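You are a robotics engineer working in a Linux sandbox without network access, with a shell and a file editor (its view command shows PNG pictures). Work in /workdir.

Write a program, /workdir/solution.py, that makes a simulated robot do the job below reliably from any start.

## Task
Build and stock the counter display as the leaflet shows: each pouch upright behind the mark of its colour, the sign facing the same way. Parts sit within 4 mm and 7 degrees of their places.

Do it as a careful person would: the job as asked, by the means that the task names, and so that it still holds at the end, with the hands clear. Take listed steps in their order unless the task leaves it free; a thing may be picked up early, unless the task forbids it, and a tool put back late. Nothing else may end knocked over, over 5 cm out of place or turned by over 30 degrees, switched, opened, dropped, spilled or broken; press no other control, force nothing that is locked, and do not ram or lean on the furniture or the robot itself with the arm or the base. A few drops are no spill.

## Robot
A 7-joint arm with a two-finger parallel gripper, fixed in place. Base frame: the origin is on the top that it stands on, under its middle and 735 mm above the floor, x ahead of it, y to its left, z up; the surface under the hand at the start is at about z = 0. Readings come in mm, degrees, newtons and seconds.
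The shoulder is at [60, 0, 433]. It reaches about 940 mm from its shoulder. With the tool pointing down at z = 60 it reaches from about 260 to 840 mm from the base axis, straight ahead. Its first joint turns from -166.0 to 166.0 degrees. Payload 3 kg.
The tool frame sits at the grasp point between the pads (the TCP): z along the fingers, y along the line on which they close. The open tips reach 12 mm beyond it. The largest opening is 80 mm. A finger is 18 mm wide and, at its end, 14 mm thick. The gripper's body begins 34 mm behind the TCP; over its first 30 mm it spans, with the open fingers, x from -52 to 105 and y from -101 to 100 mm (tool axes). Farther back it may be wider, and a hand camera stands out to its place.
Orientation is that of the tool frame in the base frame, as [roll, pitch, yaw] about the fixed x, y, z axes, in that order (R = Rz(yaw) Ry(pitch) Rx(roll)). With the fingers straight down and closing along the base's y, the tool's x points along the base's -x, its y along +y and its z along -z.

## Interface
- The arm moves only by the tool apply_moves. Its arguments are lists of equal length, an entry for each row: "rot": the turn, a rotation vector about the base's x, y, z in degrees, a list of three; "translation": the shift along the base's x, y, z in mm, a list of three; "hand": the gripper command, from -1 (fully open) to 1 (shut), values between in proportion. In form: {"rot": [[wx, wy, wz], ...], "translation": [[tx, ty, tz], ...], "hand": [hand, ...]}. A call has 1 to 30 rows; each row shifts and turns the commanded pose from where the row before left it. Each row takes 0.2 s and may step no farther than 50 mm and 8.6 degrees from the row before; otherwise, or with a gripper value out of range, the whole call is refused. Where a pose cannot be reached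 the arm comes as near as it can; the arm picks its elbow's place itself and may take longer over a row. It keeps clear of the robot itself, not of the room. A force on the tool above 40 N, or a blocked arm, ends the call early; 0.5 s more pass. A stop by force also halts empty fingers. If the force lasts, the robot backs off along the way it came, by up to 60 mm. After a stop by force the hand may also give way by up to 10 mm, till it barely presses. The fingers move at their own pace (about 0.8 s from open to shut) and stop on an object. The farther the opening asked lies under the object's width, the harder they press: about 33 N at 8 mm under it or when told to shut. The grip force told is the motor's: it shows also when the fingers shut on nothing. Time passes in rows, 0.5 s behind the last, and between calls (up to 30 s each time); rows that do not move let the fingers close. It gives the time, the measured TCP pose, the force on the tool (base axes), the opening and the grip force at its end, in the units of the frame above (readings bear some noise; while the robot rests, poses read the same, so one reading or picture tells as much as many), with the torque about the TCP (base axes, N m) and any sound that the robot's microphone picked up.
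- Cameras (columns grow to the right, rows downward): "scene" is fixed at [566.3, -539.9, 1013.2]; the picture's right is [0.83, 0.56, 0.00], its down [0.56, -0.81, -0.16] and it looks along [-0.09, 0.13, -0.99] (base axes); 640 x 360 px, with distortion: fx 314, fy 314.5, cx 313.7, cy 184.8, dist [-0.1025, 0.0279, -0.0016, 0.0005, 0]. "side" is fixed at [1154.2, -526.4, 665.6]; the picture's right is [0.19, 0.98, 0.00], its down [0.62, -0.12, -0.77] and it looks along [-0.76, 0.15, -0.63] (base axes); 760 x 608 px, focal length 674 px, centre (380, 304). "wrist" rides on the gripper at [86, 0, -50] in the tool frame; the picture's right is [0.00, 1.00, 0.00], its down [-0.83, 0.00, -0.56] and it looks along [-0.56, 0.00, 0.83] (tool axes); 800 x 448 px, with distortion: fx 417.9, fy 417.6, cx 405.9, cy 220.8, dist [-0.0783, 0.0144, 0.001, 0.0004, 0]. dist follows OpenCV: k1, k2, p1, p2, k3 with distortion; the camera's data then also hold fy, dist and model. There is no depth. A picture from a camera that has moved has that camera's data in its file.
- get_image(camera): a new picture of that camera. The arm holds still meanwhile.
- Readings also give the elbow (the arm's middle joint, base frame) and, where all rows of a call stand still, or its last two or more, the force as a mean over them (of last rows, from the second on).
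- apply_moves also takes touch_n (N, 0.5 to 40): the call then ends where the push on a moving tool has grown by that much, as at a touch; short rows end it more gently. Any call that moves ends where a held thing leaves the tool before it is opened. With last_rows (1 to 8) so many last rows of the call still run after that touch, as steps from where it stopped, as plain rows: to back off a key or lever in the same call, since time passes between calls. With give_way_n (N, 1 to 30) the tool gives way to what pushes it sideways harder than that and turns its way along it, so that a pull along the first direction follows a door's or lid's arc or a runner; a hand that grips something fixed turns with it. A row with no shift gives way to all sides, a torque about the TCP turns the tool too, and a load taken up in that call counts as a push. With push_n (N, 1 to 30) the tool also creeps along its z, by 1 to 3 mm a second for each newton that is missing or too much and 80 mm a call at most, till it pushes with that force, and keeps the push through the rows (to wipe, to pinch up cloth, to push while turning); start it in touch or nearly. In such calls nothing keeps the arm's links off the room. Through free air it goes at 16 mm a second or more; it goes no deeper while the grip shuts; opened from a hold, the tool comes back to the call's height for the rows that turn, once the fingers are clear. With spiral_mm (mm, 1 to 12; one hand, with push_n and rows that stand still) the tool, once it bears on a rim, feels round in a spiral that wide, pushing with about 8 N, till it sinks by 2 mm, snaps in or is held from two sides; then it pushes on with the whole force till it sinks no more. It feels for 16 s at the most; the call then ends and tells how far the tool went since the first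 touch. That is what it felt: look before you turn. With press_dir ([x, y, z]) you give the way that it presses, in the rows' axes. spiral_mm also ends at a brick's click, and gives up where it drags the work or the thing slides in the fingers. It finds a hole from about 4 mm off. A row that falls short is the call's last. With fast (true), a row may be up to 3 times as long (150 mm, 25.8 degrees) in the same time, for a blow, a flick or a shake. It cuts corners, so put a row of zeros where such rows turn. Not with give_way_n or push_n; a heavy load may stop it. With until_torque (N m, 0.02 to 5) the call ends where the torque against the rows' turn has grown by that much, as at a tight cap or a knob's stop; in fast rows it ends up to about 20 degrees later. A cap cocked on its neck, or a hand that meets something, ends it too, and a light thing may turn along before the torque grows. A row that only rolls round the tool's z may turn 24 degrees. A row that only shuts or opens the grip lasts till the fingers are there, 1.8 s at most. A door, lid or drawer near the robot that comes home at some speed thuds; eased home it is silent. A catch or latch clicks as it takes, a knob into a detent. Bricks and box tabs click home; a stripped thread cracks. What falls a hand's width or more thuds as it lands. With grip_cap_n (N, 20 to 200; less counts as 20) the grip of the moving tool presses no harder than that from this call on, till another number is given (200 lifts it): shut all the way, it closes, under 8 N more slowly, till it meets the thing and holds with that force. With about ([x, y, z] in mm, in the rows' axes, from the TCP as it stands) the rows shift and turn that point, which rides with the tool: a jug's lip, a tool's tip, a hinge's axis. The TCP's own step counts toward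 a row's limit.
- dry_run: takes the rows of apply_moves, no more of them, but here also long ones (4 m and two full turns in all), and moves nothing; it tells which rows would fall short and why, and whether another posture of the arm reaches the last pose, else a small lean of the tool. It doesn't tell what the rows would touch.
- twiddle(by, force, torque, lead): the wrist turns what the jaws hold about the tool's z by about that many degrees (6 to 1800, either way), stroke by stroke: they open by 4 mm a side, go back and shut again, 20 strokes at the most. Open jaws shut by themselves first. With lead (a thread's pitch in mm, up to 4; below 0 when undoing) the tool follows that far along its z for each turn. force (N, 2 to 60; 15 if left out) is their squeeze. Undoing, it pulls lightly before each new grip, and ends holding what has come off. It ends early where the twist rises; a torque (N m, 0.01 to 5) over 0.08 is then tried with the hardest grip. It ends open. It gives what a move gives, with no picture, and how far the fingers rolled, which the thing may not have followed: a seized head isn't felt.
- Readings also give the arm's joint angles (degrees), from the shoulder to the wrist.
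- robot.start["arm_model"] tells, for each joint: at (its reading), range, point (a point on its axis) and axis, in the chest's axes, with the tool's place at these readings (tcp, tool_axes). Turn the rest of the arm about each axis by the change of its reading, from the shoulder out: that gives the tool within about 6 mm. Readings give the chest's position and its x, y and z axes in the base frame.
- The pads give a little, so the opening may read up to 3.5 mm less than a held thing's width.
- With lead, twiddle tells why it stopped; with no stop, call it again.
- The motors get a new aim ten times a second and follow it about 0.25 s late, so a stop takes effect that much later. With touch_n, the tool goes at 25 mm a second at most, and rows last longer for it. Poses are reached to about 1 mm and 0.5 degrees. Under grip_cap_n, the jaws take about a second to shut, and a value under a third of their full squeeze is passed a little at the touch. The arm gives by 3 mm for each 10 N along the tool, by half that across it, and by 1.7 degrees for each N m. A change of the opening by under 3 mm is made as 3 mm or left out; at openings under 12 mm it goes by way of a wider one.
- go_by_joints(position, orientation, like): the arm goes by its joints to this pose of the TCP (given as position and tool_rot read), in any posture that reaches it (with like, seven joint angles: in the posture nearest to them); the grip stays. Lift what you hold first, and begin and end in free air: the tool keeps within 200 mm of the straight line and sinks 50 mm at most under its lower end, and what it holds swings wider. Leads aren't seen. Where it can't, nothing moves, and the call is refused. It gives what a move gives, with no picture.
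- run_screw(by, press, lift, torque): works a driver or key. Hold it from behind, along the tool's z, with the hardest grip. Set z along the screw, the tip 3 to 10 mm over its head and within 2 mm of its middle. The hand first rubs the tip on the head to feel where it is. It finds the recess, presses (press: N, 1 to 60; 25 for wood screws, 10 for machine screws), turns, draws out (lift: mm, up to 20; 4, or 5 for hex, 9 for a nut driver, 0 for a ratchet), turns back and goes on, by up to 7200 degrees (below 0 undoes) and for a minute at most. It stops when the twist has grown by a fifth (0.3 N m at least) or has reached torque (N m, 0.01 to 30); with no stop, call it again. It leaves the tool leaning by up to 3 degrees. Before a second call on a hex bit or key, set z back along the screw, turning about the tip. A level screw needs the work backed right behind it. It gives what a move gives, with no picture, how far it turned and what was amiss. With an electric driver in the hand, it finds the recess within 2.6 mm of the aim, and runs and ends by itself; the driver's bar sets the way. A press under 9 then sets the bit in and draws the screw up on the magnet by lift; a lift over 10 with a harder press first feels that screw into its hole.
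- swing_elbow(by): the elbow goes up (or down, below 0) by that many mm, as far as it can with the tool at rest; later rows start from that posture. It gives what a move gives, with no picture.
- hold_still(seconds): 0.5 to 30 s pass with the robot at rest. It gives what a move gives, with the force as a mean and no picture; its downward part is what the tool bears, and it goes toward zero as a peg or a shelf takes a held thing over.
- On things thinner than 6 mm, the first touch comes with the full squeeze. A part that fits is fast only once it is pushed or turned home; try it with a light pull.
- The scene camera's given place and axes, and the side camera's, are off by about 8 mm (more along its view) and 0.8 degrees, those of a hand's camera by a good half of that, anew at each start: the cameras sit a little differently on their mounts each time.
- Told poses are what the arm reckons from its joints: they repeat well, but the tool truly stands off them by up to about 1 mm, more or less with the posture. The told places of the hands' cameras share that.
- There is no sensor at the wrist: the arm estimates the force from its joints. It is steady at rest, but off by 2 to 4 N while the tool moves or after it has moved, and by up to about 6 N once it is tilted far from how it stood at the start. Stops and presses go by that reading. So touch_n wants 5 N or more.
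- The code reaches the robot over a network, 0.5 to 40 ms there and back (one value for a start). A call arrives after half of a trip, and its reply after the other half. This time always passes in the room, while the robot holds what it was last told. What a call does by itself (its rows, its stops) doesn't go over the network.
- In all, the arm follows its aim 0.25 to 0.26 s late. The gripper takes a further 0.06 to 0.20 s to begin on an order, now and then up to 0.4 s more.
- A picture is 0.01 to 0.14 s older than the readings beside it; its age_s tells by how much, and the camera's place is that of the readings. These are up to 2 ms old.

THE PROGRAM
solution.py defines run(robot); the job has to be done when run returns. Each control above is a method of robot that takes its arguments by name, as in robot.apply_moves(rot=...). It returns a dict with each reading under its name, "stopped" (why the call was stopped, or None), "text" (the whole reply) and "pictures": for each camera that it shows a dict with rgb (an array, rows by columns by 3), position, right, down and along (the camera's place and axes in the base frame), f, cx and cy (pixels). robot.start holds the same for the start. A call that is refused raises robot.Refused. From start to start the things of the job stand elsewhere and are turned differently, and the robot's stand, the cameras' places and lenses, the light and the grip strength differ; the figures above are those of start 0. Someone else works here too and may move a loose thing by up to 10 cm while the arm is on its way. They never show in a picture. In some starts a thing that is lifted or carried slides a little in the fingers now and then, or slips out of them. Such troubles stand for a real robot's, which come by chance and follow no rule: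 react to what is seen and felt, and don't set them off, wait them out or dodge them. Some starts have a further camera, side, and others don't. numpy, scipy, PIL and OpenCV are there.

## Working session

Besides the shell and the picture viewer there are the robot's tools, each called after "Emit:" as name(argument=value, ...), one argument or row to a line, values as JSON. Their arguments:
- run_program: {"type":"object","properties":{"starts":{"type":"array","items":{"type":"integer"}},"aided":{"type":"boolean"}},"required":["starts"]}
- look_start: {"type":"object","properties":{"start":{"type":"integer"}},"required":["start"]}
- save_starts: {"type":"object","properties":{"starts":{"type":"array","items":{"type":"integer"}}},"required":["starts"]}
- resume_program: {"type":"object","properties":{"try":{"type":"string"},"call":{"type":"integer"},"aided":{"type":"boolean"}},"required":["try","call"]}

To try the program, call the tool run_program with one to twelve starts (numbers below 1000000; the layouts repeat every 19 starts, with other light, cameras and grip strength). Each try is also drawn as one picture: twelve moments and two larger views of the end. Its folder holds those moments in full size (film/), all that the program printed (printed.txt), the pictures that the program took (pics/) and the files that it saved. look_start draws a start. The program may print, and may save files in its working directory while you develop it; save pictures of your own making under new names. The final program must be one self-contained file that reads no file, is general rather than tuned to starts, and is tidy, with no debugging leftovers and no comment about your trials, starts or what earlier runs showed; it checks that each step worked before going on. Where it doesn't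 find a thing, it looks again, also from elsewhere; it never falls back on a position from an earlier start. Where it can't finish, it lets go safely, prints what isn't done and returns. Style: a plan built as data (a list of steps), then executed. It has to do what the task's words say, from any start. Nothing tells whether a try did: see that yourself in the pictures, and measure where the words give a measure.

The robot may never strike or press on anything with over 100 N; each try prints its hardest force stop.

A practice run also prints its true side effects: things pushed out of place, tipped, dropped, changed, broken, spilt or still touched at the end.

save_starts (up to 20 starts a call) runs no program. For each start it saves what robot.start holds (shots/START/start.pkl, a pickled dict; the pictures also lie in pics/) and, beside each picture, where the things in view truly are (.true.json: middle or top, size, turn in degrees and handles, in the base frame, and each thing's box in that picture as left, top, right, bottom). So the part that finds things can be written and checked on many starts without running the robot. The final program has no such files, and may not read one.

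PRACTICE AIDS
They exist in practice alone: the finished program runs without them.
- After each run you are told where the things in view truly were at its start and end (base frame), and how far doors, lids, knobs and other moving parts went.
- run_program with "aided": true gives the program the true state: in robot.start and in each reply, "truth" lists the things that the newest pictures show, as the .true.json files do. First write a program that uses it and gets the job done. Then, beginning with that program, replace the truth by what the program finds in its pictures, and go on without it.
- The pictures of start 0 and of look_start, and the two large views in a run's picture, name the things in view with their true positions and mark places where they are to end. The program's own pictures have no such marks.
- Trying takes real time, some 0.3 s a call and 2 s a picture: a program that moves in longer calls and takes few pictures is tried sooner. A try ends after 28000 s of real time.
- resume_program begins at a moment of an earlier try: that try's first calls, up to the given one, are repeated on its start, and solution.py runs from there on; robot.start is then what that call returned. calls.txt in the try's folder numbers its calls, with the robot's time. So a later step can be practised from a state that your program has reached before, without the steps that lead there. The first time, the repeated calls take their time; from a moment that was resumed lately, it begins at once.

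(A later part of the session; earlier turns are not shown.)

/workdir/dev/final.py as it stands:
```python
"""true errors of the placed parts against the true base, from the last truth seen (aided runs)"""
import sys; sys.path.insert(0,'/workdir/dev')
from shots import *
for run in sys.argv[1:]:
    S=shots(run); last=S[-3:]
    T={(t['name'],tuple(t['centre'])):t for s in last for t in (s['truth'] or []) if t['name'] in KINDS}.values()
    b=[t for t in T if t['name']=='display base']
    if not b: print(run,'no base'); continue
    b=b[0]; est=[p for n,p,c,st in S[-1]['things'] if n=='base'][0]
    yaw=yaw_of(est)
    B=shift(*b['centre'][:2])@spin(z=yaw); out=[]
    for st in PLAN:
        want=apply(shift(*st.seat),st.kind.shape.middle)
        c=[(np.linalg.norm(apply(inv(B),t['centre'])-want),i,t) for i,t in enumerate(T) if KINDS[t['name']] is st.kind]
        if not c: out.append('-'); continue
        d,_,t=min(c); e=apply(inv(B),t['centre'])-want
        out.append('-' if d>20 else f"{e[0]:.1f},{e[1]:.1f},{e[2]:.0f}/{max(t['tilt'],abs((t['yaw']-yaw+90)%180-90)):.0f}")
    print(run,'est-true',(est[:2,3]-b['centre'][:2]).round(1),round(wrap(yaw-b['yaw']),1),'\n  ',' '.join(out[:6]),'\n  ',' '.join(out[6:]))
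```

```bash
cd /workdir; grep -n -E "Setback|judge|EVENT|\] t=" runs/020_start7/log.txt | sed -n 1,400p | awk 'NR>60' | cut -c1-200 | head -190
```

```text
231:[430] t=711.2 release
232:[432] t=714.3 inspect
234:    fit judge ['pouch'] v[87, 88] d=[-1.5  -0.68  0.75 -0.29 -0.47 -0.06] s=0.82 n=53 ends=0.54
235:[442] t=725.9 select back right pouch
236:[442] t=725.9 select back right pouch
238:[442] t=725.9 take back right pouch
243:[463] t=755.7 seat back right pouch
254:[475] t=777.4 release
255:[477] t=779.8 inspect
257:    fit judge ['pouch'] v[96, 97] d=[ 3.23 -0.78  1.28 -1.07  0.12 -0.73] s=1.00 n=52 ends=0.94
259:    fit judge ['pouch'] v[96, 97, 98, 99, 100] d=[ 2.93 -0.22  1.08 -0.24 -0.05 -0.74] s=0.85 n=152 ends=0.83
260:Setback: the back right pouch does not sit as it should
261:[502] t=811.1 survey
269:[525] t=848.6 spot_standing
275:[534] t=873.9 spot_standing
278:[534] t=873.9 find_leaflet
282:[534] t=873.9 review
284:    fit judge ['rail'] v[110, 111, 112] d=[ 0.7   0.24  1.21 -0.01 -0.07  0.19] s=0.98 n=418 ends=0.93
285:    fit judge ['rail'] v[110, 111, 112] d=[ 0.92 -0.46  0.98 -0.32 -0.04  0.17] s=0.98 n=331 ends=0.92
286:    fit judge ['rail'] v[110, 111, 112] d=[-0.35 -0.39  0.56  0.02 -0.02  0.11] s=0.98 n=476 ends=0.93
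287:    fit judge ['pouch'] v[110, 111, 112] d=[-1.97  1.04  0.99  2.03  0.07 -0.24] s=0.83 n=94 ends=0.86
288:    fit judge ['pouch'] v[110, 111, 112] d=[-2.28 -0.67  0.14  0.46 -0.33  0.29] s=0.67 n=100 ends=0.61
289:    fit judge ['pouch'] v[110, 111, 112] d=[ 2.57 -0.75  0.78 -1.19  0.3  -0.59] s=0.78 n=86 ends=0.74
290:[543] t=898.4 select front middle pouch
291:[543] t=898.4 select front middle pouch
293:[543] t=898.4 take front middle pouch
298:[563] t=930.1 seat front middle pouch
308:[576] t=953.5 release
309:[578] t=956.3 inspect
310:EVENT     moved v120 call 583 cheese pouch [410.0, -331.0, 70.0] yaw -110.0 tilt 0 from [440.0, -341.0, 110.0] yaw 70.0
312:    fit judge ['pouch'] v[120, 121] d=[ 1.64  0.34  0.69  0.19 -0.01  0.33] s=0.67 n=44 ends=0.54
313:[588] t=975.7 select front left pouch
314:[588] t=975.7 select front left pouch
316:[588] t=975.7 take front left pouch
321:[609] t=1006.6 seat front left pouch
335:[625] t=1032.3 release
336:[627] t=1034.8 inspect
337:EVENT     moved v129 call 632 lime pouch [431.0, -268.0, 70.0] yaw -110.0 tilt 0 from [460.0, -282.0, 110.0] yaw 70.0
339:    fit judge ['pouch'] v[129, 130] d=[-5.11 -0.79 -0.28 -0.13 -0.71 -0.86] s=0.82 n=42 ends=0.58
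341:    fit judge ['pouch'] v[129, 130, 131, 132, 133] d=[-5.44 -0.86 -0.17 -0.72 -0.08 -1.15] s=0.69 n=128 ends=0.58
342:Setback: the front left pouch does not sit as it should
343:[652] t=1077.3 survey
351:[675] t=1114.9 spot_standing
355:[684] t=1137.8 spot_standing
358:[684] t=1137.8 find_leaflet
362:[684] t=1137.8 review
364:    fit judge ['rail'] v[143, 144, 145] d=[ 0.69  0.13  0.66 -0.09  0.12  0.17] s=0.97 n=333 ends=0.93
365:    fit judge ['rail'] v[143, 144, 145] d=[ 0.96 -0.48  0.93 -0.31  0.04  0.16] s=0.98 n=299 ends=0.91
366:    fit judge ['rail'] v[143, 144, 145] d=[-0.37 -0.32  0.84  0.02 -0.01  0.1 ] s=0.99 n=476 ends=0.95
367:    fit judge ['pouch'] v[143, 144, 145] d=[-1.87  0.64  1.01  0.72  0.35  0.03] s=0.77 n=92 ends=0.77
368:    fit judge ['pouch'] v[143, 144, 145] d=[-2.26 -1.09  0.61 -0.19 -0.63  0.01] s=0.63 n=98 ends=0.44
369:    fit judge ['pouch'] v[143, 144, 145] d=[ 2.35 -0.97  1.14 -1.33  0.28 -0.48] s=0.72 n=86 ends=0.59
370:    fit judge ['pouch'] v[143, 144, 145] d=[ 1.43  0.91 -0.57 -0.45  0.38  0.04] s=0.76 n=72 ends=0.67
371:    fit judge ['pouch'] v[143, 144, 145] d=[ 0.   -0.27  0.46  0.38  0.03 -0.11] s=0.32 n=75 ends=0.03
372:[693] t=1160.9 inspect
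374:    fit judge ['pouch'] v[146, 147] d=[-4.79 -0.63 -1.02 -0.27 -0.62 -0.98] s=0.87 n=33 ends=0.67
376:    fit judge ['pouch'] v[146, 147, 148, 149, 150] d=[-5.31 -0.84 -0.   -0.7  -0.13 -1.09] s=0.72 n=124 ends=0.61
377:Setback: the front left pouch does not sit as it should
378:[717] t=1204.9 survey
386:[740] t=1243.0 spot_standing
390:[749] t=1266.0 spot_standing
393:[749] t=1266.0 find_leaflet
397:[749] t=1266.0 select front left pouch
398:[749] t=1266.0 select front left pouch
400:[749] t=1266.0 take front left pouch
404:[763] t=1292.7 seat front left pouch
416:[775] t=1316.6 release
417:[777] t=1319.4 inspect
418:EVENT     moved v165 call 782 lime pouch [430.0, -273.0, 70.0] yaw 69.0 tilt 0 from [431.0, -268.0, 70.0] yaw -110.0
420:    fit judge ['pouch'] v[165, 166] d=[ 1.33 -0.25 -0.37  0.76  0.06 -0.97] s=0.90 n=33 ends=0.67
421:[787] t=1338.6 select front right pouch
422:[787] t=1338.6 select front right pouch
424:[787] t=1338.6 take front right pouch
429:[812] t=1372.0 seat front right pouch
439:[828] t=1397.3 release
440:[830] t=1399.6 inspect
441:EVENT     moved v174 call 835 chilli pouch [388.0, -389.0, 70.0] yaw -110.0 tilt 0 from [420.0, -398.0, 110.0] yaw 70.0
443:    fit judge ['pouch'] v[174, 175] d=[ 3.47 -0.96  0.97 -1.58  0.65 -0.28] s=0.89 n=38 ends=0.68
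445:    fit judge ['pouch'] v[174, 175, 176, 177, 178] d=[ 4.08 -0.6   0.63 -0.92  0.02 -0.83] s=0.77 n=135 ends=0.54
446:Setback: the front right pouch does not sit as it should
447:[855] t=1442.8 survey
455:[878] t=1479.2 spot_standing
458:[878] t=1479.2 find_leaflet
462:[878] t=1479.2 review
464:    fit judge ['rail'] v[185, 186, 187] d=[ 0.74 -0.16  0.6  -0.06  0.14 -0.04] s=0.97 n=311 ends=0.93
465:    fit judge ['rail'] v[185, 186, 187] d=[ 0.77 -0.84  0.87 -0.21  0.08 -0.03] s=0.99 n=245 ends=0.94
466:    fit judge ['rail'] v[185, 186, 187] d=[-0.17 -0.43  0.8   0.06  0.03  0.04] s=0.99 n=473 ends=0.95
467:    fit judge ['pouch'] v[185, 186, 187] d=[-1.85  0.45  1.25  1.83 -0.17 -0.51] s=0.83 n=92 ends=0.79
468:    fit judge ['pouch'] v[185, 186, 187] d=[-1.41 -0.2   0.57 -0.45 -0.22 -0.28] s=0.57 n=110 ends=0.47
469:    fit judge ['pouch'] v[185, 186, 187] d=[ 2.53 -0.87  1.14 -1.56  0.52 -0.68] s=0.81 n=87 ends=0.74
470:    fit judge ['pouch'] v[185, 186, 187] d=[ 1.53  0.84 -0.66 -0.83  0.19 -0.08] s=0.78 n=74 ends=0.52
471:    fit judge ['pouch'] v[185, 186, 187] d=[ 0.92 -0.27  0.22  0.12  0.13 -0.18] s=0.46 n=80 ends=0.32
472:    fit judge ['pouch'] v[185, 186, 187] d=[ 1.62 -0.06  1.47  0.19  0.13 -0.1 ] s=0.49 n=86 ends=0.31
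473:[887] t=1502.0 select sign
474:[887] t=1502.0 select sign
476:[887] t=1502.0 take sign
481:[912] t=1540.7 seat sign
483:Setback: a move was stopped: stopped in row 4: the held thing left the tool; the commanded pose is now the measured one
484:[914] t=1543.3 survey
485:EVENT     moved v192 call 918 yellow sign board [135.0, -384.0, 21.0] yaw 7.0 tilt 90 from [131.0, -353.0, 40.0] yaw 7.0
493:[937] t=1578.4 spot_standing
495:[937] t=1578.4 spot_fallen
497:[937] t=1578.4 find_leaflet
501:[937] t=1578.4 review
503:    fit judge ['rail'] v[198, 199, 200] d=[ 1.12 -0.25  1.02  0.1   0.16  0.02] s=0.98 n=308 ends=0.91
504:    fit judge ['rail'] v[198, 199, 200] d=[ 1.07 -1.    1.17 -0.15  0.08  0.06] s=0.98 n=291 ends=0.96
505:    fit judge ['rail'] v[198, 199, 200] d=[ 0.28 -0.65  0.74  0.26  0.13  0.09] s=0.97 n=471 ends=0.92
506:    fit judge ['pouch'] v[198, 199, 200] d=[-1.54  0.27  1.32  2.08 -0.22 -0.4 ] s=0.81 n=92 ends=0.75
507:    fit judge ['pouch'] v[198, 199, 200] d=[-1.48  0.1   0.52 -0.45 -0.32 -0.18] s=0.60 n=100 ends=0.40
508:    fit judge ['pouch'] v[198, 199, 200] d=[ 2.31 -0.45  1.22 -1.53  0.34 -0.62] s=0.78 n=87 ends=0.70
509:    fit judge ['pouch'] v[198, 199, 200] d=[ 1.59  0.87 -0.37 -1.16  0.05  0.12] s=0.78 n=75 ends=0.61
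510:    fit judge ['pouch'] v[198, 199, 200] d=[ 1.12 -0.71 -0.49 -0.2   0.29 -0.15] s=0.42 n=81 ends=0.37
511:    fit judge ['pouch'] v[198, 199, 200] d=[ 0.98 -0.1   1.69 -0.23  0.16 -0.04] s=0.58 n=86 ends=0.22
512:[946] t=1610.2 inspect
514:    fit judge ['pouch'] v[201, 202] d=[ 3.74 -1.04  1.03 -1.44  0.27 -0.59] s=0.91 n=49 ends=0.62
516:    fit judge ['pouch'] v[201, 202, 203, 204, 205] d=[ 4.14 -0.76  0.72 -0.36 -0.37 -0.45] s=0.72 n=160 ends=0.63
517:Setback: the front right pouch does not sit as it should
518:[970] t=1653.2 survey
526:[995] t=1692.9 spot_standing
528:[995] t=1692.9 spot_fallen
530:[995] t=1692.9 find_leaflet
534:[995] t=1692.9 select front right pouch
535:[995] t=1692.9 select front right pouch
537:[995] t=1692.9 take front right pouch
543:[1006] t=1723.5 seat front right pouch
553:[1019] t=1748.0 release
554:[1021] t=1750.4 inspect
555:EVENT     moved v217 call 1026 chilli pouch [388.0, -387.0, 70.0] yaw 70.0 tilt 0 from [388.0, -389.0, 70.0] yaw -110.0
557:    fit judge ['pouch'] v[217, 218] d=[-2.33  1.77  0.84  1.1  -0.02 -0.37] s=0.91 n=47 ends=0.64
558:[1031] t=1769.8 select sign
560:[1031] t=1769.8 take sign
564:[1056] t=1814.0 set_down sign
568:[1067] t=1833.3 release
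570:[1069] t=1835.8 select sign
572:[1069] t=1835.8 take sign
573:EVENT     moved v224 call 1075 yellow sign board [-40.0, -324.0, 10.0] yaw 61.0 tilt 87 from [131.0, -353.0, 40.0] yaw 7.0
575:Setback: the sign is not where it was
576:[1085] t=1858.0 survey
584:[1108] t=1895.2 spot_standing
586:[1108] t=1895.2 spot_fallen
588:[1108] t=1895.2 find_leaflet
592:[1108] t=1895.2 review
594:    fit judge ['rail'] v[233, 234, 235] d=[ 0.84 -0.11  1.28 -0.11 -0.04  0.01] s=0.96 n=293 ends=0.88
595:    fit judge ['rail'] v[233, 234, 235] d=[-0.06 -0.23  1.49 -0.53 -0.19  0.15] s=0.96 n=320 ends=0.83
596:    fit judge ['rail'] v[233, 234, 235] d=[-0.43 -0.16  0.91 -0.02 -0.02 -0.05] s=0.97 n=474 ends=0.93
597:    fit judge ['pouch'] v[233, 234, 235] d=[-1.87  0.47  1.4   2.4  -0.01  0.49] s=0.83 n=92 ends=0.71
598:    fit judge ['pouch'] v[233, 234, 235] d=[-0.89 -0.02  0.74 -0.43 -0.39 -0.29] s=0.57 n=98 ends=0.40
599:    fit judge ['pouch'] v[233, 234, 235] d=[ 2.53  0.37  1.15 -1.2   0.23 -0.29] s=0.65 n=87 ends=0.73
600:    fit judge ['pouch'] v[233, 234, 235] d=[2.14 1.19 0.99 0.95 0.07 0.03] s=0.78 n=90 ends=0.44
601:    fit judge ['pouch'] v[233, 234, 235] d=[ 0.99 -0.76 -1.32 -0.35  0.17 -0.31] s=0.50 n=79 ends=0.46
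602:    fit judge ['pouch'] v[233, 234, 235] d=[-2.48  1.5   0.67  0.41 -0.15 -0.34] s=0.71 n=95 ends=0.69
603:[1117] t=1928.1 select sign
605:[1117] t=1928.1 take sign
610:[1145] t=1979.0 set_down sign
614:[1154] t=2009.7 release
616:[1156] t=2012.3 select sign
618:[1156] t=2012.3 take sign
619:EVENT     moved v241 call 1162 yellow sign board [-86.0, -198.0, 110.0] yaw 50.0 tilt 90 from [-40.0, -324.0, 10.0] yaw 61.0
622:Setback: a move was stopped: the arm fell short
623:[1175] t=2046.3 survey
631:[1198] t=2084.8 spot_standing
633:[1198] t=2084.8 spot_fallen
635:[1198] t=2084.8 find_leaflet
639:[1198] t=2084.8 select sign
641:[1198] t=2084.8 take sign
644:Setback: a move was stopped: the arm fell short
645:[1215] t=2139.2 survey
653:[1238] t=2177.3 spot_standing
655:[1238] t=2177.3 spot_fallen
657:[1238] t=2177.3 find_leaflet
661:[1238] t=2177.3 select sign
663:[1238] t=2177.3 take sign
666:Setback: a move was stopped: the arm fell short
667:[1255] t=2217.6 survey
675:[1278] t=2255.5 spot_standing
677:[1278] t=2255.5 spot_fallen
679:[1278] t=2255.5 find_leaflet
683:[1278] t=2255.5 select sign
685:[1278] t=2255.5 take sign
688:Setback: a move was stopped: the arm fell short
689:[1295] t=2309.2 survey
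697:[1318] t=2347.4 spot_standing
699:[1318] t=2347.4 spot_fallen
701:[1318] t=2347.4 find_leaflet
```

View /workdir/runs/020_start7/film.png

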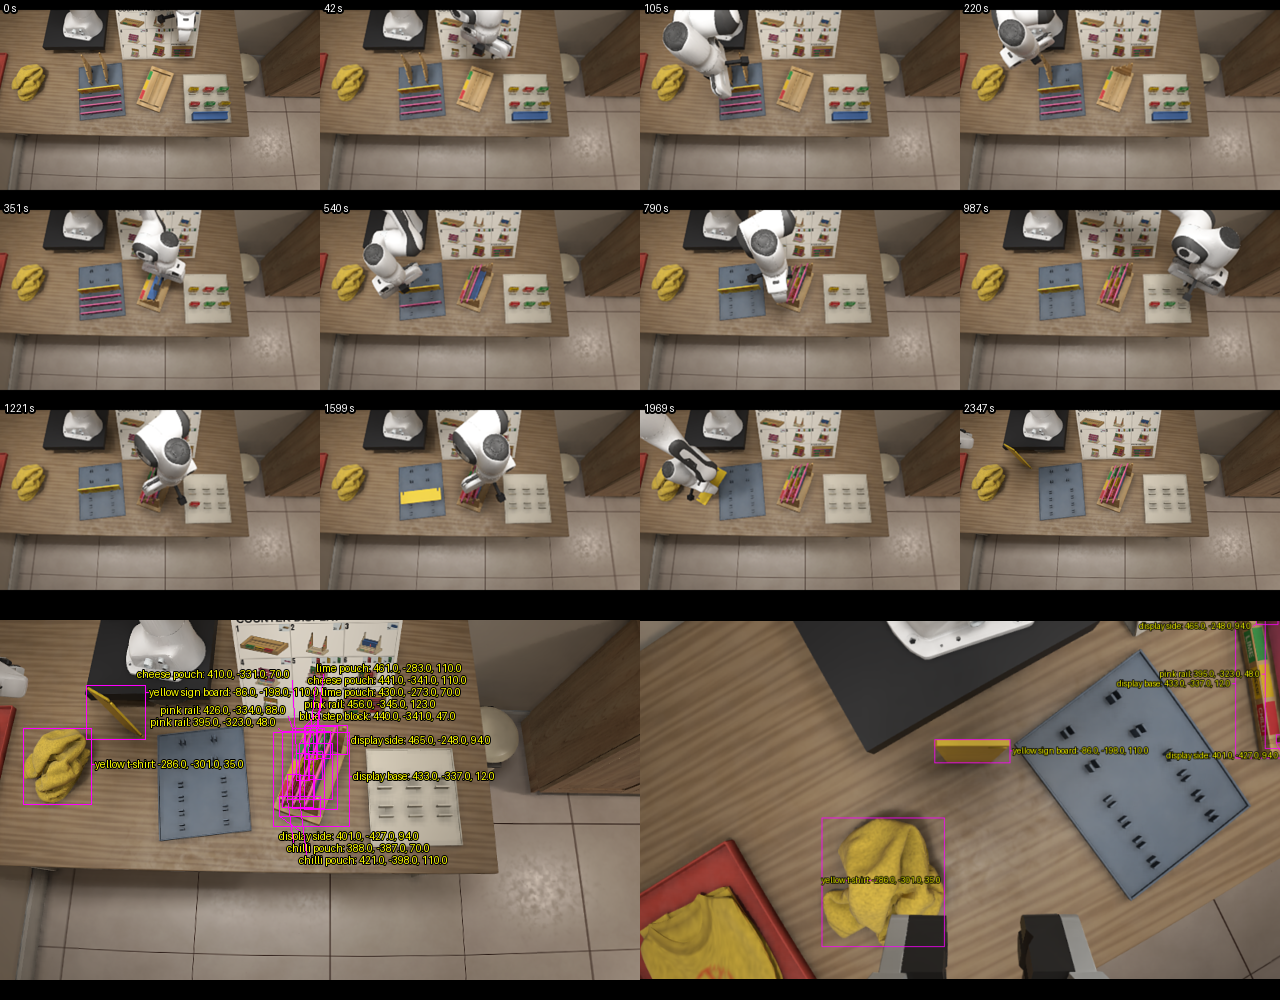

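```bash
cd /workdir; python3 dev/final.py 020/7 020/8 020/17 020/18; sed -n 313,341p runs/020_start7/log.txt | cut -c1-220; sed -n 421,445p runs/020_start7/log.txt | cut -c1-220; sed -n 558,575p runs/020_start7/log.txt | cut -c1-250;  sed -n 603,644p runs/020_start7/log.txt | cut -c1-250
```

```text
020/7 est-true [-1.9 -1.7] -0.3 
   0.6,-0.8,0/0 0.3,1.2,0/0 1.3,-0.0,0/0 0.0,-0.5,0/0 -0.4,0.4,0/0 -0.5,0.3,-0/0 
   1.0,0.6,0/1 -1.3,-0.8,0/0 2.3,1.6,0/0 2.3,0.6,0/0 0.1,-0.7,0/1 3.4,-0.6,0/0 -
020/8 est-true [ 0.5 -1.4] -0.4 
   0.2,-0.6,0/0 -0.2,-0.4,0/0 -0.0,-1.0,0/0 1.3,0.0,0/0 0.1,0.0,0/0 -1.1,-1.0,-0/0 
   0.9,-0.3,0/0 4.0,-0.7,0/0 1.8,0.1,0/1 1.2,0.3,0/1 1.2,0.9,0/0 3.1,0.7,0/0 -0.2,-1.0,0/0
020/17 est-true [-0.5 -0.4] 0.3 
   -0.3,-1.2,0/0 -0.9,-0.7,0/0 0.6,-1.0,0/0 -0.8,-1.1,0/0 -0.8,-1.0,0/0 0.1,-0.9,-0/0 
   -0.4,-1.2,0/1 2.6,-0.1,0/0 -2.1,-0.5,0/1 -0.4,-1.8,0/0 2.5,-1.6,0/0 1.9,-0.4,0/0 -0.5,-1.8,0/0
020/18 est-true [ 0.5 -1.3] -0.9 
   -0.1,-1.2,0/1 -0.8,0.9,0/1 -1.2,-0.0,0/1 0.1,-0.5,0/1 0.3,-0.2,0/1 -1.5,-0.5,-0/1 
   -0.5,0.9,0/0 3.1,-1.4,0/0 -1.4,0.9,0/0 -0.4,0.3,0/0 3.3,1.1,0/0 2.8,0.4,0/0 -0.8,-0.7,0/1
[588] t=975.7 select front left pouch
[588] t=975.7 select front left pouch
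    grasp [ 0.   0.  96.5] z [ 0.  0. -1.] x [-1.  0. -0.] lean 0 cost 4.1 at [ 712.73 -431.19    6.55] seat [-59.1 -24.3  33. ] width 1.1 cpu 1.7
[588] t=975.7 take front left pouch
    fit fit ['pouch'] v[122, 123] d=[ 1.02  1.21  0.69 -0.03  0.03 -0.45] s=0.75 n=72 ends=0.48
    fit fit ['pouch'] v[124] d=[-0.13  0.42 -0.05 -0.17 -0.08 -0.32] s=0.72 n=60 ends=0.82
    held lime pouch v125 off [ 1.32  0.39 -0.2 ] tilt 0 o=1.1
    fit measure_grip ['pouch'] v[125] d=[0.26 0.11 0.05 0.04 0.04 0.15] s=0.56 n=36 ends=0.60
[609] t=1006.6 seat front left pouch
    held lime pouch v126 off [ 1.14 -0.49 -0.35] tilt 0 o=1.1
    fit measure_grip ['pouch'] v[126] d=[-0.67 -0.36 -0.62  0.14  0.    0.06] s=0.54 n=35 ends=0.30
    fit fit ['base'] v[126] d=[ 0.38 -0.2  -0.28 -0.02 -0.08  0.02] s=0.94 n=136 ends=0.95
    held lime pouch v127 off [-0.    0.85 -0.62] tilt 0 o=1.1
    fit measure_grip ['pouch'] v[127] d=[-0.94 -0.28 -0.52  0.   -0.01 -0.04] s=0.30 n=33 ends=0.40
    fit measure_grip ['pouch'] v[127] d=[-0.95 -0.18 -0.81  0.1  -2.46 -0.07] s=0.50 n=32 ends=0.90
    fit measure_grip ['pouch'] v[127] d=[-0.57 -0.18 -1.1   0.11 -4.12 -0.01] s=0.52 n=31 ends=0.90
    fit fit ['base'] v[127] d=[ 0.17  0.23 -0.22  0.01 -0.22 -0.06] s=0.98 n=120 ends=0.96
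    held lime pouch v128 off [-2.64 -0.01 -0.77] tilt 2 o=1.1
    fit measure_grip ['pouch'] v[128] d=[ 0.12  0.14  0.08 -0.04 -0.    0.03] s=0.39 n=33 ends=0.70
    fit measure_grip ['pouch'] v[128] d=[-0.21  0.15  0.4  -0.1  -0.11  0.04] s=0.38 n=34 ends=0.70
    fit measure_grip ['pouch'] v[128] d=[-0.2   0.15  0.4  -0.1  -0.12  0.04] s=0.38 n=34 ends=0.70
    fit fit ['base'] v[128] d=[-0.54  0.24  0.03  0.   -0.07 -0.09] s=0.84 n=139 ends=0.80
[625] t=1032.3 release
[627] t=1034.8 inspect
EVENT     moved v129 call 632 lime pouch [431.0, -268.0, 70.0] yaw -110.0 tilt 0 from [460.0, -282.0, 110.0] yaw 70.0
    fit fit ['base'] v[129, 130] d=[-0.37 -0.84  0.68 -0.1   0.04  0.17] s=0.98 n=250 ends=0.92
    fit judge ['pouch'] v[129, 130] d=[-5.11 -0.79 -0.28 -0.13 -0.71 -0.86] s=0.82 n=42 ends=0.58
    fit fit ['base'] v[129, 130, 131, 132, 133] d=[ 0.21 -0.01  0.47  0.07 -0.02 -0.02] s=0.96 n=667 ends=0.89
    fit judge ['pouch'] v[129, 130, 131, 132, 133] d=[-5.44 -0.86 -0.17 -0.72 -0.08 -1.15] s=0.69 n=128 ends=0.58
[787] t=1338.6 select front right pouch
[787] t=1338.6 select front right pouch
    grasp [ 0.   0.  96.5] z [ 0.  0. -1.] x [-1.  0. -0.] lean 0 cost 3.2 at [ 632.55 -432.18    6.82] seat [ 59.1 -24.3  29. ] width 1.1 cpu 1.2
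[787] t=1338.6 take front right pouch
    fit fit ['pouch'] v[167, 168] d=[ 0.28  0.4   0.99 -0.12 -0.03 -0.12] s=0.71 n=72 ends=0.52
    fit fit ['pouch'] v[169] d=[ 0.04  0.62  0.08 -0.1   0.05 -0.33] s=0.77 n=60 ends=0.91
    held chilli pouch v170 off [ 2.81  0.65 -0.6 ] tilt 0 o=1.1
    fit measure_grip ['pouch'] v[170] d=[ 0.17  0.16  0.04  0.06 -0.03 -0.04] s=0.71 n=35 ends=0.70
[812] t=1372.0 seat front right pouch
    held chilli pouch v171 off [ 2.12 -0.56 -0.25] tilt 0 o=1.1
    fit measure_grip ['pouch'] v[171] d=[-1.2  -0.65 -1.1   0.1   0.01  0.01] s=0.75 n=32 ends=0.60
    fit fit ['base'] v[171] d=[ 0.08  0.88 -0.29 -0.12 -0.01  0.1 ] s=1.00 n=64 ends=0.94
    held chilli pouch v172 off [ 0.86  0.87 -1.1 ] tilt 0 o=1.1
    fit measure_grip ['pouch'] v[172] d=[-1.   -0.39 -1.02  0.04  0.02  0.08] s=0.75 n=32 ends=0.40
    fit fit ['base'] v[172] d=[ 0.17  0.62  0.05 -0.01 -0.07 -0.08] s=1.00 n=66 ends=0.93
    held chilli pouch v173 off [ 0.76  0.24 -1.52] tilt 0 o=1.1
    fit measure_grip ['pouch'] v[173] d=[-0.43 -1.2  -0.28  0.11 -0.03 -0.07] s=0.47 n=32 ends=0.44
    fit fit ['base'] v[173] d=[ 0.08  0.15  0.14 -0.01 -0.1  -0.02] s=0.97 n=68 ends=0.91
[828] t=1397.3 release
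[830] t=1399.6 inspect
EVENT     moved v174 call 835 chilli pouch [388.0, -389.0, 70.0] yaw -110.0 tilt 0 from [420.0, -398.0, 110.0] yaw 70.0
    fit fit ['base'] v[174, 175] d=[-0.39 -1.07  0.2  -0.01  0.11  0.02] s=0.98 n=253 ends=0.93
    fit judge ['pouch'] v[174, 175] d=[ 3.47 -0.96  0.97 -1.58  0.65 -0.28] s=0.89 n=38 ends=0.68
    fit fit ['base'] v[174, 175, 176, 177, 178] d=[ 0.1   0.13 -0.21  0.04 -0.03 -0.01] s=0.96 n=764 ends=0.93
    fit judge ['pouch'] v[174, 175, 176, 177, 178] d=[ 4.08 -0.6   0.63 -0.92  0.02 -0.83] s=0.77 n=135 ends=0.54
[1031] t=1769.8 select sign
    grasp [35.  0. 34.] z [-0.41 -0.91  0.  ] x [-0.91  0.41  0.  ] lean 0.0 cost 5.8 at [ 128.7  -351.68   21.06] seat False width 68.0 cpu 1.4
[1031] t=1769.8 take sign
    fit fit ['sign'] v[219, 220, 221] d=[-0.39  0.18 -0.06 -0.14 -0.04  0.24] s=0.98 n=494 ends=0.95
    held yellow sign board v222 off [ 1.   -0.9  -0.41] tilt 90 o=67.5
    fit measure_grip ['sign'] v[222] d=[-0.02  0.22  0.03 -0.13  0.1   0.27] s=1.00 n=40 ends=0.00
[1056] t=1814.0 set_down sign
    held yellow sign board v223 off [ 0.19 -0.02  0.82] tilt 90 o=67.5
    fit measure_grip ['sign'] v[223] d=[ 0.94  1.43 -1.2  -0.23  0.27  0.32] s=1.00 n=40 ends=0.00
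  [1067] apply_moves t=1833.3 p=[-86.9, -439.3, 144.8] F=[-0.9, 1.0, -0.1] o=67.5 j=[-112, 54, 0, 86, 8, 106, -175] stop=stopped in row 11: the force on the tool changed by as much  []
[1067] t=1833.3 release
    set down at [ -89.08 -439.79  109.43] tilt 90.3 cpu 2.2
[1069] t=1835.8 select sign
    grasp [ 0.    0.   51.14] z [-0.14  0.   -0.99] x [ 0.99 -0.   -0.14] lean 0 cost 2.3 at [-118.52 -422.79  109.63] seat [  0.  40. 142.] width 5.5 cpu 0.4
[1069] t=1835.8 take sign
EVENT     moved v224 call 1075 yellow sign board [-40.0, -324.0, 10.0] yaw 61.0 tilt 87 from [131.0, -353.0, 40.0] yaw 7.0
    fit fit ['sign'] v[224, 225, 226] d=[-1.52  0.01  2.55  2.65  1.99  4.16] s=0.29 n=664 ends=0.38
Setback: the sign is not where it was
[1117] t=1928.1 select sign
    grasp [-0.97  6.93 34.  ] z [ 0.14 -0.99  0.  ] x [-0.99 -0.14  0.  ] lean 0.0 cost 6.1 at [ -70.21 -308.9     8.47] seat False width 68.0 cpu 1.3
[1117] t=1928.1 take sign
    fit fit ['sign'] v[236, 237, 238] d=[-0.12  0.88 -1.33 -1.68 -0.03 -0.03] s=0.96 n=420 ends=0.90
  [1141] apply_moves t=1974.8 p=[-43.3, -326.3, 20.0] F=[-0.8, 1.8, 0.9] o=80.1 j=[-114, 38, 7, 149, 19, 2, -188] stop=stopped in row 7: the force on the tool changed by as much a []
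    held yellow sign board v239 off [ 1.12 -0.18  0.28] tilt 87 o=67.2
    fit measure_grip ['sign'] v[239] d=[-0.12  1.36 -0.46 -0.12 -0.04 -0.05] s=1.00 n=41 ends=0.00
[1145] t=1979.0 set_down sign
    held yellow sign board v240 off [ 1.77 -0.57  0.47] tilt 91 o=67.2
    fit measure_grip ['sign'] v[240] d=[-0.51 -0.09 -2.11 -0.07 -0.2   0.01] s=1.00 n=40 ends=0.00
  [1154] apply_moves t=2009.7 p=[-92.6, -205.8, 113.3] F=[-1.8, 1.3, 2.1] o=67.2 j=[-120, 47, -3, 121, -2, 94, -3] stop=stopped in row 8: the force on the tool changed by as much a []
[1154] t=2009.7 release
    set down at [ -88.9  -199.15  111.68] tilt 90.1 cpu 15.9
[1156] t=2012.3 select sign
    grasp [ 0.    0.   51.14] z [ 0.14 -0.   -0.99] x [ 0.99 -0.    0.14] lean 0 cost 4.2 at [ -59.39 -216.03  111.73] seat [  0.  40. 142.] width 5.5 cpu 0.6
[1156] t=2012.3 take sign
EVENT     moved v241 call 1162 yellow sign board [-86.0, -198.0, 110.0] yaw 50.0 tilt 90 from [-40.0, -324.0, 10.0] yaw 61.0
    fit fit ['sign'] v[241, 242, 243] d=[ 1.15 -0.21 -0.43  0.64 -0.26 -0.12] s=0.80 n=623 ends=0.93
  [1175] apply_moves t=2046.3 p=[-144.4, -166.2, 194.9] F=[-2.1, 1.2, 0.3] o=20.2 j=[-143, 31, -25, 140, 47, 98, -181] stop=None ["out of reach, approached as far as the arm can: row 12 (row 12: the arm would meet the robot's body; short by 17.0 mm a
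Setback: a move was stopped: the arm fell short
[1175] t=2046.3 survey
    fit spot_display ['base'] v[244] d=[ 0.68 -0.04 -0.65 -0.19 -0.19  1.71] s=0.99 n=130 ends=0.96
    fit spot_display ['base'] v[244] d=[-7.05  7.97  1.83  0.03  0.04 -1.73] s=0.43 n=87 ends=0.26
    fit spot_display ['base'] v[244] d=[  4.8  -15.73  -1.83   0.13   0.46  -0.03] s=0.36 n=152 ends=0.26
    fit spot_display ['base'] v[244] d=[ 7.66 -5.73 -5.69  0.32 -0.01  2.92] s=0.35 n=193 ends=0.25
    fit spot_display ['base'] v[244] d=[ 0.67 -0.07 -0.19 -0.11  0.01  0.01] s=0.99 n=128 ends=0.96
    fit fit ['base'] v[245, 246] d=[-0.98  0.25 -0.27  0.03 -0.29 -0.01] s=1.00 n=365 ends=0.99
    lead [ -88.42 -199.19  110.53] of [(0.7, -88, -199)]
[1198] t=2084.8 spot_standing
    missing {'sign yellow': 1} cpu 3.3 []
[1198] t=2084.8 spot_fallen
    missing {} cpu 22.3 [('sign', [-88.0, -199.0, 110.0], 90)]
[1198] t=2084.8 find_leaflet
    fit leaflet_in [] v[244, 245, 246, 247, 248, 249] d=[15.63 15.62  0.39  0.81  0.87  4.61] s=0.52 n=861 ends=0.38
    leaflet [([463.0, -144.0], 3)] cpu 2.8
    missing {} cpu 31.6 [('sign', [-88.0, -199.0, 110.0], 90)]
[1198] t=2084.8 select sign
    grasp [-16.     0.    51.14] z [ 0.14  0.   -0.99] x [-0.99  0.   -0.14] lean 0 cost 4.0 at [ -58.65 -216.3   109.75] seat [  0.  40. 142.] width 5.5 cpu 0.7
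[1198] t=2084.8 take sign
    fit fit ['sign'] v[250, 251, 252] d=[-0.63  0.02  0.72 -0.01 -0.04 -0.01] s=0.86 n=623 ends=0.91
  [1215] apply_moves t=2139.2 p=[-144.2, -166.2, 150.5] F=[-1.4, 0.3, 0.2] o=20.2 j=[-143, 40, -24, 137, 49, 97, -5] stop=None ["out of reach, approached as far as the arm can: row 10 (row 10: the arm would meet the robot's body; short by 22.0 mm and
Setback: a move was stopped: the arm fell short
```

```bash
cd /workdir; cat src/20_vision.py; cat dev/shots.py dev/inhand.py
```

```text
# ---------------------------------------------------------------- pictures and edge fitting

# Doubts for edge fits: shifts along and turns about the x, y and z of a part or, for a held one, of the tool.
STILL = (1.5, 1.5, 0.6, 0.3, 0.3, 0.7)
ACROSS = (0.3, 1.2, 0.4, 0.3, 0.3, 0.7)
SEATED = (1.5, 1.5, 1.5, 1.5, 1, 1)
ADRIFT = (1.5, 1.5, 1.5, 2, 2, 2)
ROUGH = (7, 7, 10, 1.2, 1.2, 3)
FIRM = (0.8, 1.2, 0.6, 0.4, 0.4, 0.4)
SLID = (3, 1.2, 6, 0.6, 4, 0.5)
SWUNG = (3, 1.2, 6, 0.6, 14, 0.5)
TWISTED = (3, 3, 3, 6, 5, 4)


def sample(image, pixels):
    return cv2.remap(image, pixels.astype(np.float32), None, cv2.INTER_CUBIC, borderMode=cv2.BORDER_REPLICATE)


class View:
    """One picture with its camera.  eye is the camera's pose: x right, y down, z along the view."""

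    def __init__(self, picture):
        self.rgb = np.asarray(picture['rgb'])
        self.smooth = cv2.GaussianBlur(self.rgb.astype(np.float32), (0, 0), 0.6)
        axes = Rotation.from_matrix(np.array([picture[key] for key in ('right', 'down', 'along')]).T).as_matrix()
        self.told = pose(axes, picture['position'])
        self.eye = self.told
        self.focal = np.array([picture['f'], picture.get('fy', picture['f'])])
        self.centre = np.array([picture['cx'], picture['cy']])
        self.lens = picture.get('dist', [0] * 5)
        self.size = np.array(self.rgb.shape[1::-1])
        self.tool = None
        self.opening = None
        self.carried = []
        self.counter_tint = None
        self.likenesses = {}

    @cached_property
    def vividness(self):
        """How pure the colour is, with thin lettering filled in."""
        purity = 1 - (self.smooth.min(2) + 8) / (self.smooth.max(2) + 8)
        return cv2.morphologyEx(purity, cv2.MORPH_CLOSE, cv2.getStructuringElement(cv2.MORPH_ELLIPSE, (7, 7)))

    @cached_property
    def tint(self):
        return -np.diff(np.log(cv2.GaussianBlur(self.smooth, (0, 0), 1).clip(0) + 8))

    def likeness(self, colour):
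        """How well each pixel shows a colour, from 0 to 1."""
        if colour in self.likenesses:
            return self.likenesses[colour]
        if colour in TINTS:
            off = (self.tint - self.counter_tint - TINTS[colour][:2]) / TINTS[colour][2:]
            likeness = np.exp(-0.7 * (off ** 4).sum(2))
        else:
            hue, width, purity = COLOURS[colour]
            hues = cv2.cvtColor(self.smooth, cv2.COLOR_RGB2HSV)[..., 0]
            likeness = np.exp(-(wrap(hues - hue) / width) ** 4) * np.clip(0.5 + (self.vividness - purity) / 0.16, 0, 1)
        return self.likenesses.setdefault(colour, likeness.astype(np.float32))

    def project(self, points, eye=None):
        """Pixels of the points; those behind or far beside the camera land outside the picture."""
        local = apply(inv(self.eye if eye is None else eye), points)
        depth = np.maximum(local[..., 2], 1e-3)
        x, y = np.clip(local[..., 0] / depth, -1.6, 1.6), np.clip(local[..., 1] / depth, -1.6, 1.6)
        k1, k2, p1, p2, k3 = self.lens
        r2 = x * x + y * y
        gain = 1 + r2 * (k1 + r2 * (k2 + r2 * k3))
        bent = np.stack([x * gain + 2 * p1 * x * y + p2 * (r2 + 2 * x * x),
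                         y * gain + 2 * p2 * x * y + p1 * (r2 + 2 * y * y)], -1)
        return bent * self.focal + self.centre

    def contains(self, pixels, margin=5):
        return ((pixels > margin) & (pixels < self.size - 1 - margin)).all(-1)

    def blocked(self, points, others, shape=None):
        """At what share of its length each line of sight meets the hand, its load or another thing; inf if not."""
        blockers = [(other.shape, other.pose, 0.8) for other in (*others, *self.carried)]
        if shape is not None:
            blockers.append((*shape, -0.1))
        if self.tool is not None:
            blockers.append((finger_shape(round(self.opening)), self.tool, 2.0))
        shares = np.full(len(points), np.inf)
        for blocker, place, grown in blockers:
            back = inv(place)
            local, eye = apply(back, points), apply(back, self.eye[:3, 3])
            ray = local - eye
            share = np.clip(ray @ (blocker.middle - eye) / (ray * ray).sum(1), 0, 1)
            close = np.linalg.norm(eye + share[:, None] * ray - blocker.middle, axis=1) < blocker.radius + 3
            if close.any():
                shares[close] = np.minimum(shares[close], blocker.entry(eye, local[close], grown))
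        return shares

    def open_to(self, points, shape=None, others=()):
        """Which points are in the picture and not hidden."""
        seen = self.contains(self.project(points))
        seen[seen] = np.isinf(self.blocked(points[seen], others, shape))
        return seen

    def depths(self, things):
        """How far along the view the things are at each pixel; inf where there is none."""
        grid = np.stack(np.meshgrid(*[np.arange(1.5, size, 4) for size in self.size]), -1)
        flat = cv2.undistortPoints(((grid - self.centre) / self.focal).reshape(-1, 1, 2), np.eye(3), np.array(self.lens, float))
        shares = self.blocked(apply(self.eye, 2000 * np.c_[flat[:, 0], np.ones(len(flat))]), things)
        return 2000 * shares.reshape(grid.shape[:2]).repeat(4, 0).repeat(4, 1)[:self.size[1], :self.size[0]]


class Probes:
    """Short scans across the edges that a thing should show in a view."""

    def __init__(self, view, shape, place, chosen, reach):
        self.view, self.reach = view, reach
        self.local = shape.points[chosen]
        points = apply(place, self.local)
        self.pixels = view.project(points)
        along = view.project(points + shape.tangents[chosen] @ place[:3, :3].T) - self.pixels
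        along /= np.linalg.norm(along, axis=1, keepdims=True) + 1e-9
        self.normals = along[:, ::-1] * (-1, 1)
        self.weights = self.uncrowded(shape.edge_numbers[chosen])
        steps = np.arange(-reach - 1, reach + 1.1, 0.5)
        line = self.pixels[:, None] + steps[:, None] * self.normals[:, None]
        image = view.vividness if shape.labelled else view.smooth
        scan = sum(sample(image, line + k * along[:, None]) for k in (-1.5, 0, 1.5)) / 3
        if shape.labelled:
            slope = 6 * (scan[:, :-2] - scan[:, 2:]).clip(0)
        else:
            scan /= 2 * np.sqrt(scan.mean((1, 2), keepdims=True).clip(0) + 20)
            slope = np.linalg.norm(scan[:, 2:] - scan[:, :-2], axis=2)
        before, self.slope, after = slope[:, :-2], slope[:, 1:-1], slope[:, 2:]
        floor = max(0.1, 2.2 * np.percentile(slope, 30))
        self.peaks = (self.slope > before) & (self.slope >= after) & (self.slope > floor)
        self.strength = np.where(self.peaks, self.slope / (self.slope + 3 * floor), 0)
        self.offsets = steps[2:-2] + 0.25 * (before - after) / np.minimum(before - 2 * self.slope + after, -1e-6)

    def uncrowded(self, edge_numbers):
        """Less weight where a parallel edge lies so close that the two blur into one."""
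        weights = np.ones(len(self.pixels))
        a, b = cKDTree(self.pixels).query_pairs(9, output_type='ndarray').T
        across = np.abs(((self.pixels[a] - self.pixels[b]) * self.normals[a]).sum(1))
        parallel = np.abs((self.normals[a] * self.normals[b]).sum(1)) > 0.95
        crowded = (edge_numbers[a] != edge_numbers[b]) & parallel & (across < 3.2)
        weights[a[crowded]] = weights[b[crowded]] = 0.15
        return weights

    def slopes(self, transforms):
        """How far each edge moves across itself under each of these changed poses (thing, eye)."""
        moved = [self.view.project(apply(place, self.local), eye) for place, eye in transforms]
        return ((np.array(moved) - self.pixels) * self.normals).sum(2).T

    def votes(self, offsets, blur):
        """The support for each column of trial offsets."""
        width = np.arange(-int(4 * blur) - 1, int(4 * blur) + 2)
        table = np.zeros_like(self.strength)
        padded = np.pad(self.strength, ((0, 0), (len(width) // 2,) * 2))
        for start, k in enumerate(width):
            np.maximum(table, padded[:, start:start + table.shape[1]] * np.exp(-(k / 2 / blur) ** 2 / 2), out=table)
        table[:, [0, -1]] = 0
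        index = np.clip(np.rint(2 * (offsets + self.reach)), 0, table.shape[1] - 1).astype(int)
        return self.weights @ np.take_along_axis(table, index, 1)

    def nearest(self, blur):
        """The offset of the likeliest edge in each scan, and its weight (0 where there is none)."""
        score = np.where(self.peaks, np.sqrt(self.slope) * np.exp(-(self.offsets / blur) ** 2 / 2), 0)
        rows, best = np.arange(len(score)), score.argmax(1)
        return self.offsets[rows, best], self.strength[rows, best] * self.weights

    def found(self):
        return (self.peaks & (np.abs(self.offsets) < 0.9)).any(1)


@dataclass
class Fit:
    pose: np.ndarray
    support: float = 0.0    # the share of the expected edges that are there
    count: float = 0.0      # how many edge points were expected
    ends: float = 0.0       # the same share for the edges that fix the place along the pivot's x

    def good(self, support=0.6, count=25):
        return self.support >= support and self.count >= count


def probe(views, shape, place, others, reach, shown=None):
    """Probes for each view, and which edge points they stand for."""
    if shown is None:
        shown = [view.open_to(apply(place, shape.points), (shape, place), others) for view in views]
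    return [Probes(view, shape, place, chosen, reach) for view, chosen in zip(views, shown) if chosen.sum() > 3], shown


def fit_edges(views, shape, place, doubt, others=(), pivot=None):
    """Moves a shape from a guessed pose till its edges lie on those in the views.

    doubt holds the guess's standard deviations: shifts along and turns about the axes of pivot,
    a pose in the shape's frame.
    """
    doubt = np.maximum(np.array(doubt, float), 1e-4)
    pivot = shift(*shape.middle) if pivot is None else pivot
    change, width = np.zeros(6), 1.0
    random = np.random.default_rng(0)

    def placed(step):
        return place @ pivot @ nudge(step) @ inv(pivot)

    def linear(probes):
        return probes.slopes([(placed(change + 0.01 * axis), None) for axis in np.eye(6)]) / 0.01

    for _ in range(4):
        scans, _ = probe(views, shape, placed(change), others, 1)
        if not scans:
            return Fit(place)
        slopes = [linear(scan) for scan in scans]
        sway = np.percentile(np.linalg.norm(np.vstack(slopes) * doubt * width, axis=1), 70)
        if sway < 1:
            break
        scans, _ = probe(views, shape, placed(change), others, int(min(3 * sway + 3, 70)))
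        trials, scale = random.normal(size=(1500, 6)) * doubt * width, width
        for _ in range(3):
            trials[0] = 0 if scale == width else trials[0]
            score = sum(scan.votes(slope @ trials.T, max(0.7, sway * scale / width / 5))
                        for scan, slope in zip(scans, slopes))
            score = score / (score.max() + 1e-9) - 0.004 * (((change + trials) / doubt) ** 2).sum(1)
            leaders = trials[np.argsort(-score)[:20]]
            scale *= 0.4
            trials = np.vstack([leaders, np.repeat(leaders, 30, 0) + random.normal(size=(600, 6)) * doubt * scale])
        change, width = change + leaders[0], width * 0.3
    shown = None
    for blur in (2.5, 2.0, 1.5, 1.2, 1.0, 1.0):
        scans, shown = probe(views, shape, placed(change), others, 5, shown)
        if not scans:
            return Fit(place)
        slopes = np.vstack([linear(scan) for scan in scans])
        offsets, weights = np.hstack([scan.nearest(blur) for scan in scans])
        step = np.zeros(6)
        for _ in range(4):
            trust = weights / (1 + ((offsets - slopes @ step) / (0.4 * blur)) ** 2) ** 2 / EDGE_NOISE ** 2
            normal = slopes.T * trust @ slopes + np.diag(doubt ** -2)
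            step = np.linalg.solve(normal, slopes.T @ (trust * offsets) - change / doubt ** 2)
        change += step
    weights, found = np.hstack([(scan.weights, scan.found()) for scan in scans])
    across = weights * (np.abs(slopes[:, 0]) > 0.3 * np.linalg.norm(slopes[:, :3], axis=1))
    return Fit(placed(change), weights @ found / weights.sum(), weights.sum(), across @ found / (across.sum() + 1))


def calibrate(views, shape, place, mount):
    """Fits the hand camera's offset on its mount and a level shape's pose to views from all round.

    Returns the offset, the pose, and the worst view's share of edges that are where they should be.
    """
    doubt = np.r_[6, 6, 12, 1, 1, 1, 20, 20, 0.7, 0.1, 0.1, 5, np.tile([0.3, 0.3, 0.3, 0.03, 0.03, 0.03], len(views))]
    sightings = []
    for view in views:
        view.eye = view.told @ mount
        own = fit_edges([view], shape, place, (6, 6, 6, 0.8, 0.8, 1.5))
        own = fit_edges([view], shape, own.pose, (1, 1, 2, 0.5, 0.5, 0.3))
        scans, _ = probe([view], shape, own.pose, (), 5)
        if not scans or not own.good():
            return mount, place, 0.0
        offsets, weights = scans[0].nearest(1.0)
        sightings.append((scans[0], offsets, weights / (1 + (offsets / 0.4) ** 2) ** 2))
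    level = shift(*place[:2, 3]) @ spin(z=yaw_of(place))

    def misfits(values):
        return [scan.slopes([(level @ nudge(values[6:12]), scan.view.told @ nudge(values[:6]) @ nudge(wobble))])[:, 0]
                - offsets for (scan, offsets, _), wobble in zip(sightings, values[12:].reshape(-1, 6))]

    def cost(values):
        edges = [misfit * np.sqrt(weights) / EDGE_NOISE for misfit, (_, _, weights) in zip(misfits(values), sightings)]
        return np.hstack(edges + [values / doubt])

    values = least_squares(cost, np.zeros(len(doubt)), x_scale=doubt, max_nfev=12).x
    wobble = np.abs(values[12:] / doubt[12:]).max()
    shares = [np.average(np.abs(misfit) < 1, weights=weights) for misfit, (_, _, weights) in zip(misfits(values), sightings)]
    return nudge(values[:6]), level @ nudge(values[6:12]), min(shares) if wobble < 6 else 0.0
"""python3 dev/shots.py RUN cols scale overlay(0/1) n n n ... -> /tmp/v.png"""
import sys; sys.path.insert(0,'/workdir/dev')
from lib import *
BYNAME={k.name:k for k in [*KINDS.values(),LEAFLET]}
def shots(run):
    r,_,st=str(run).partition('/'); d=glob.glob(f'/workdir/runs/{int(r):03d}_start{st or "*"}')[0]
    S=pickle.load(open(d+'/shots.pkl','rb'))
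    ref=next(s for s in S if s['cam']=='wrist' and np.abs(s['mount']-np.eye(4)).max()>0)
    base=[t for t in things_of(ref) if t.kind is BASE][0]
    tint=counter_tint([view_of(s,ref['mount']) for s in S[2:8] if s['cam']=='wrist'],base)
    for s in S: s['tint']=tint
    return S
def view_of(s,mount=None):
    p=dict(s['pic']); p['rgb']=np.ascontiguousarray(cv2.imdecode(p['rgb'],1)[...,::-1]); v=View(p)
    v.tool,v.opening,v.counter_tint=s['tool'],s['opening'],s.get('tint')
    if s['cam']=='wrist': v.eye=v.told@(s['mount'] if mount is None else mount)
    return v
def things_of(s):
    return [Thing(BYNAME[n],p,(c,)*3 if isinstance(c,str) else c,st and [x for x in PLAN if x.name==st][0]) for n,p,c,st in s['things']]
def held_of(s):
    return s['held'] and Thing(BYNAME[s['held'][0]],s['tool']@inv(s['held'][1]),s['held'][2])
def tile(ims,cols):
    h=max(i.shape[0] for i in ims); w=max(i.shape[1] for i in ims)
    ims=[np.pad(i,((0,h-i.shape[0]),(0,w-i.shape[1]),(0,0))) for i in ims]
    while len(ims)%cols: ims.append(ims[0]*0)
    return np.vstack([np.hstack(ims[i:i+cols]) for i in range(0,len(ims),cols)])
if __name__=='__main__':
    S=shots(sys.argv[1]); cols=int(sys.argv[2]); sc=float(sys.argv[3]); ims=[]
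    if len(sys.argv)==5:
        for i,s in enumerate(S): print(i,s['call'],s['cam'],s['stack'],s['held'] and s['held'][0])
        sys.exit()
    for n in map(int,sys.argv[5:]):
        s=S[n]; v=view_of(s); im=cv2.resize(np.ascontiguousarray(v.rgb[...,::-1]),None,fx=sc,fy=sc,interpolation=cv2.INTER_CUBIC if sc>1 else cv2.INTER_AREA)
        if sys.argv[4]=='1':
            T=things_of(s)+([held_of(s)] if s['held'] else [])
            for t in T: im=draw(v,[(t.shape,t.pose)],im,sc,[o for o in T if o is not t])
        cv2.putText(im,str(n),(4,18),0,.6,(255,255,255),2); ims.append(im)
    cv2.imwrite('/tmp/v.png',tile(ims,cols))
"""true in-hand offsets relative to the planned grasp"""
import sys; sys.path.insert(0,'/workdir/dev')
from shots import *
kind=sys.argv[1]
for run in sys.argv[2:]:
    S=shots(run); out=[]; grip=None
    for i,s in enumerate(S):
        if s['held'] and s['held'][0]==kind and s['truth'] and s['tool'] is not None:
            if s['stack'][1]=='take':
                grip=s['held'][1]; out.append([f"{run} v{i} g={grip[:3,3].round(0)}"])
            if grip is None: continue
            pl=s['tool']@inv(grip); want=apply(pl,BYNAME[kind].shape.middle)
            c=[t for t in s['truth'] if KINDS.get(t['name']) is BYNAME[kind]]
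            if not c: continue
            t=min(c,key=lambda t:np.linalg.norm(want-t['centre']))
            off=pl[:3,:3].T@(t['centre']-want)
            tilt=np.degrees(np.arccos(pl[2,2]))
            if len(out[-1])<5: out[-1].append(f"{off[0]:4.1f} {off[1]:4.1f} {off[2]:4.1f} t{t['tilt']-tilt:2.0f}")
    for o in out: print(' | '.join(o))
```

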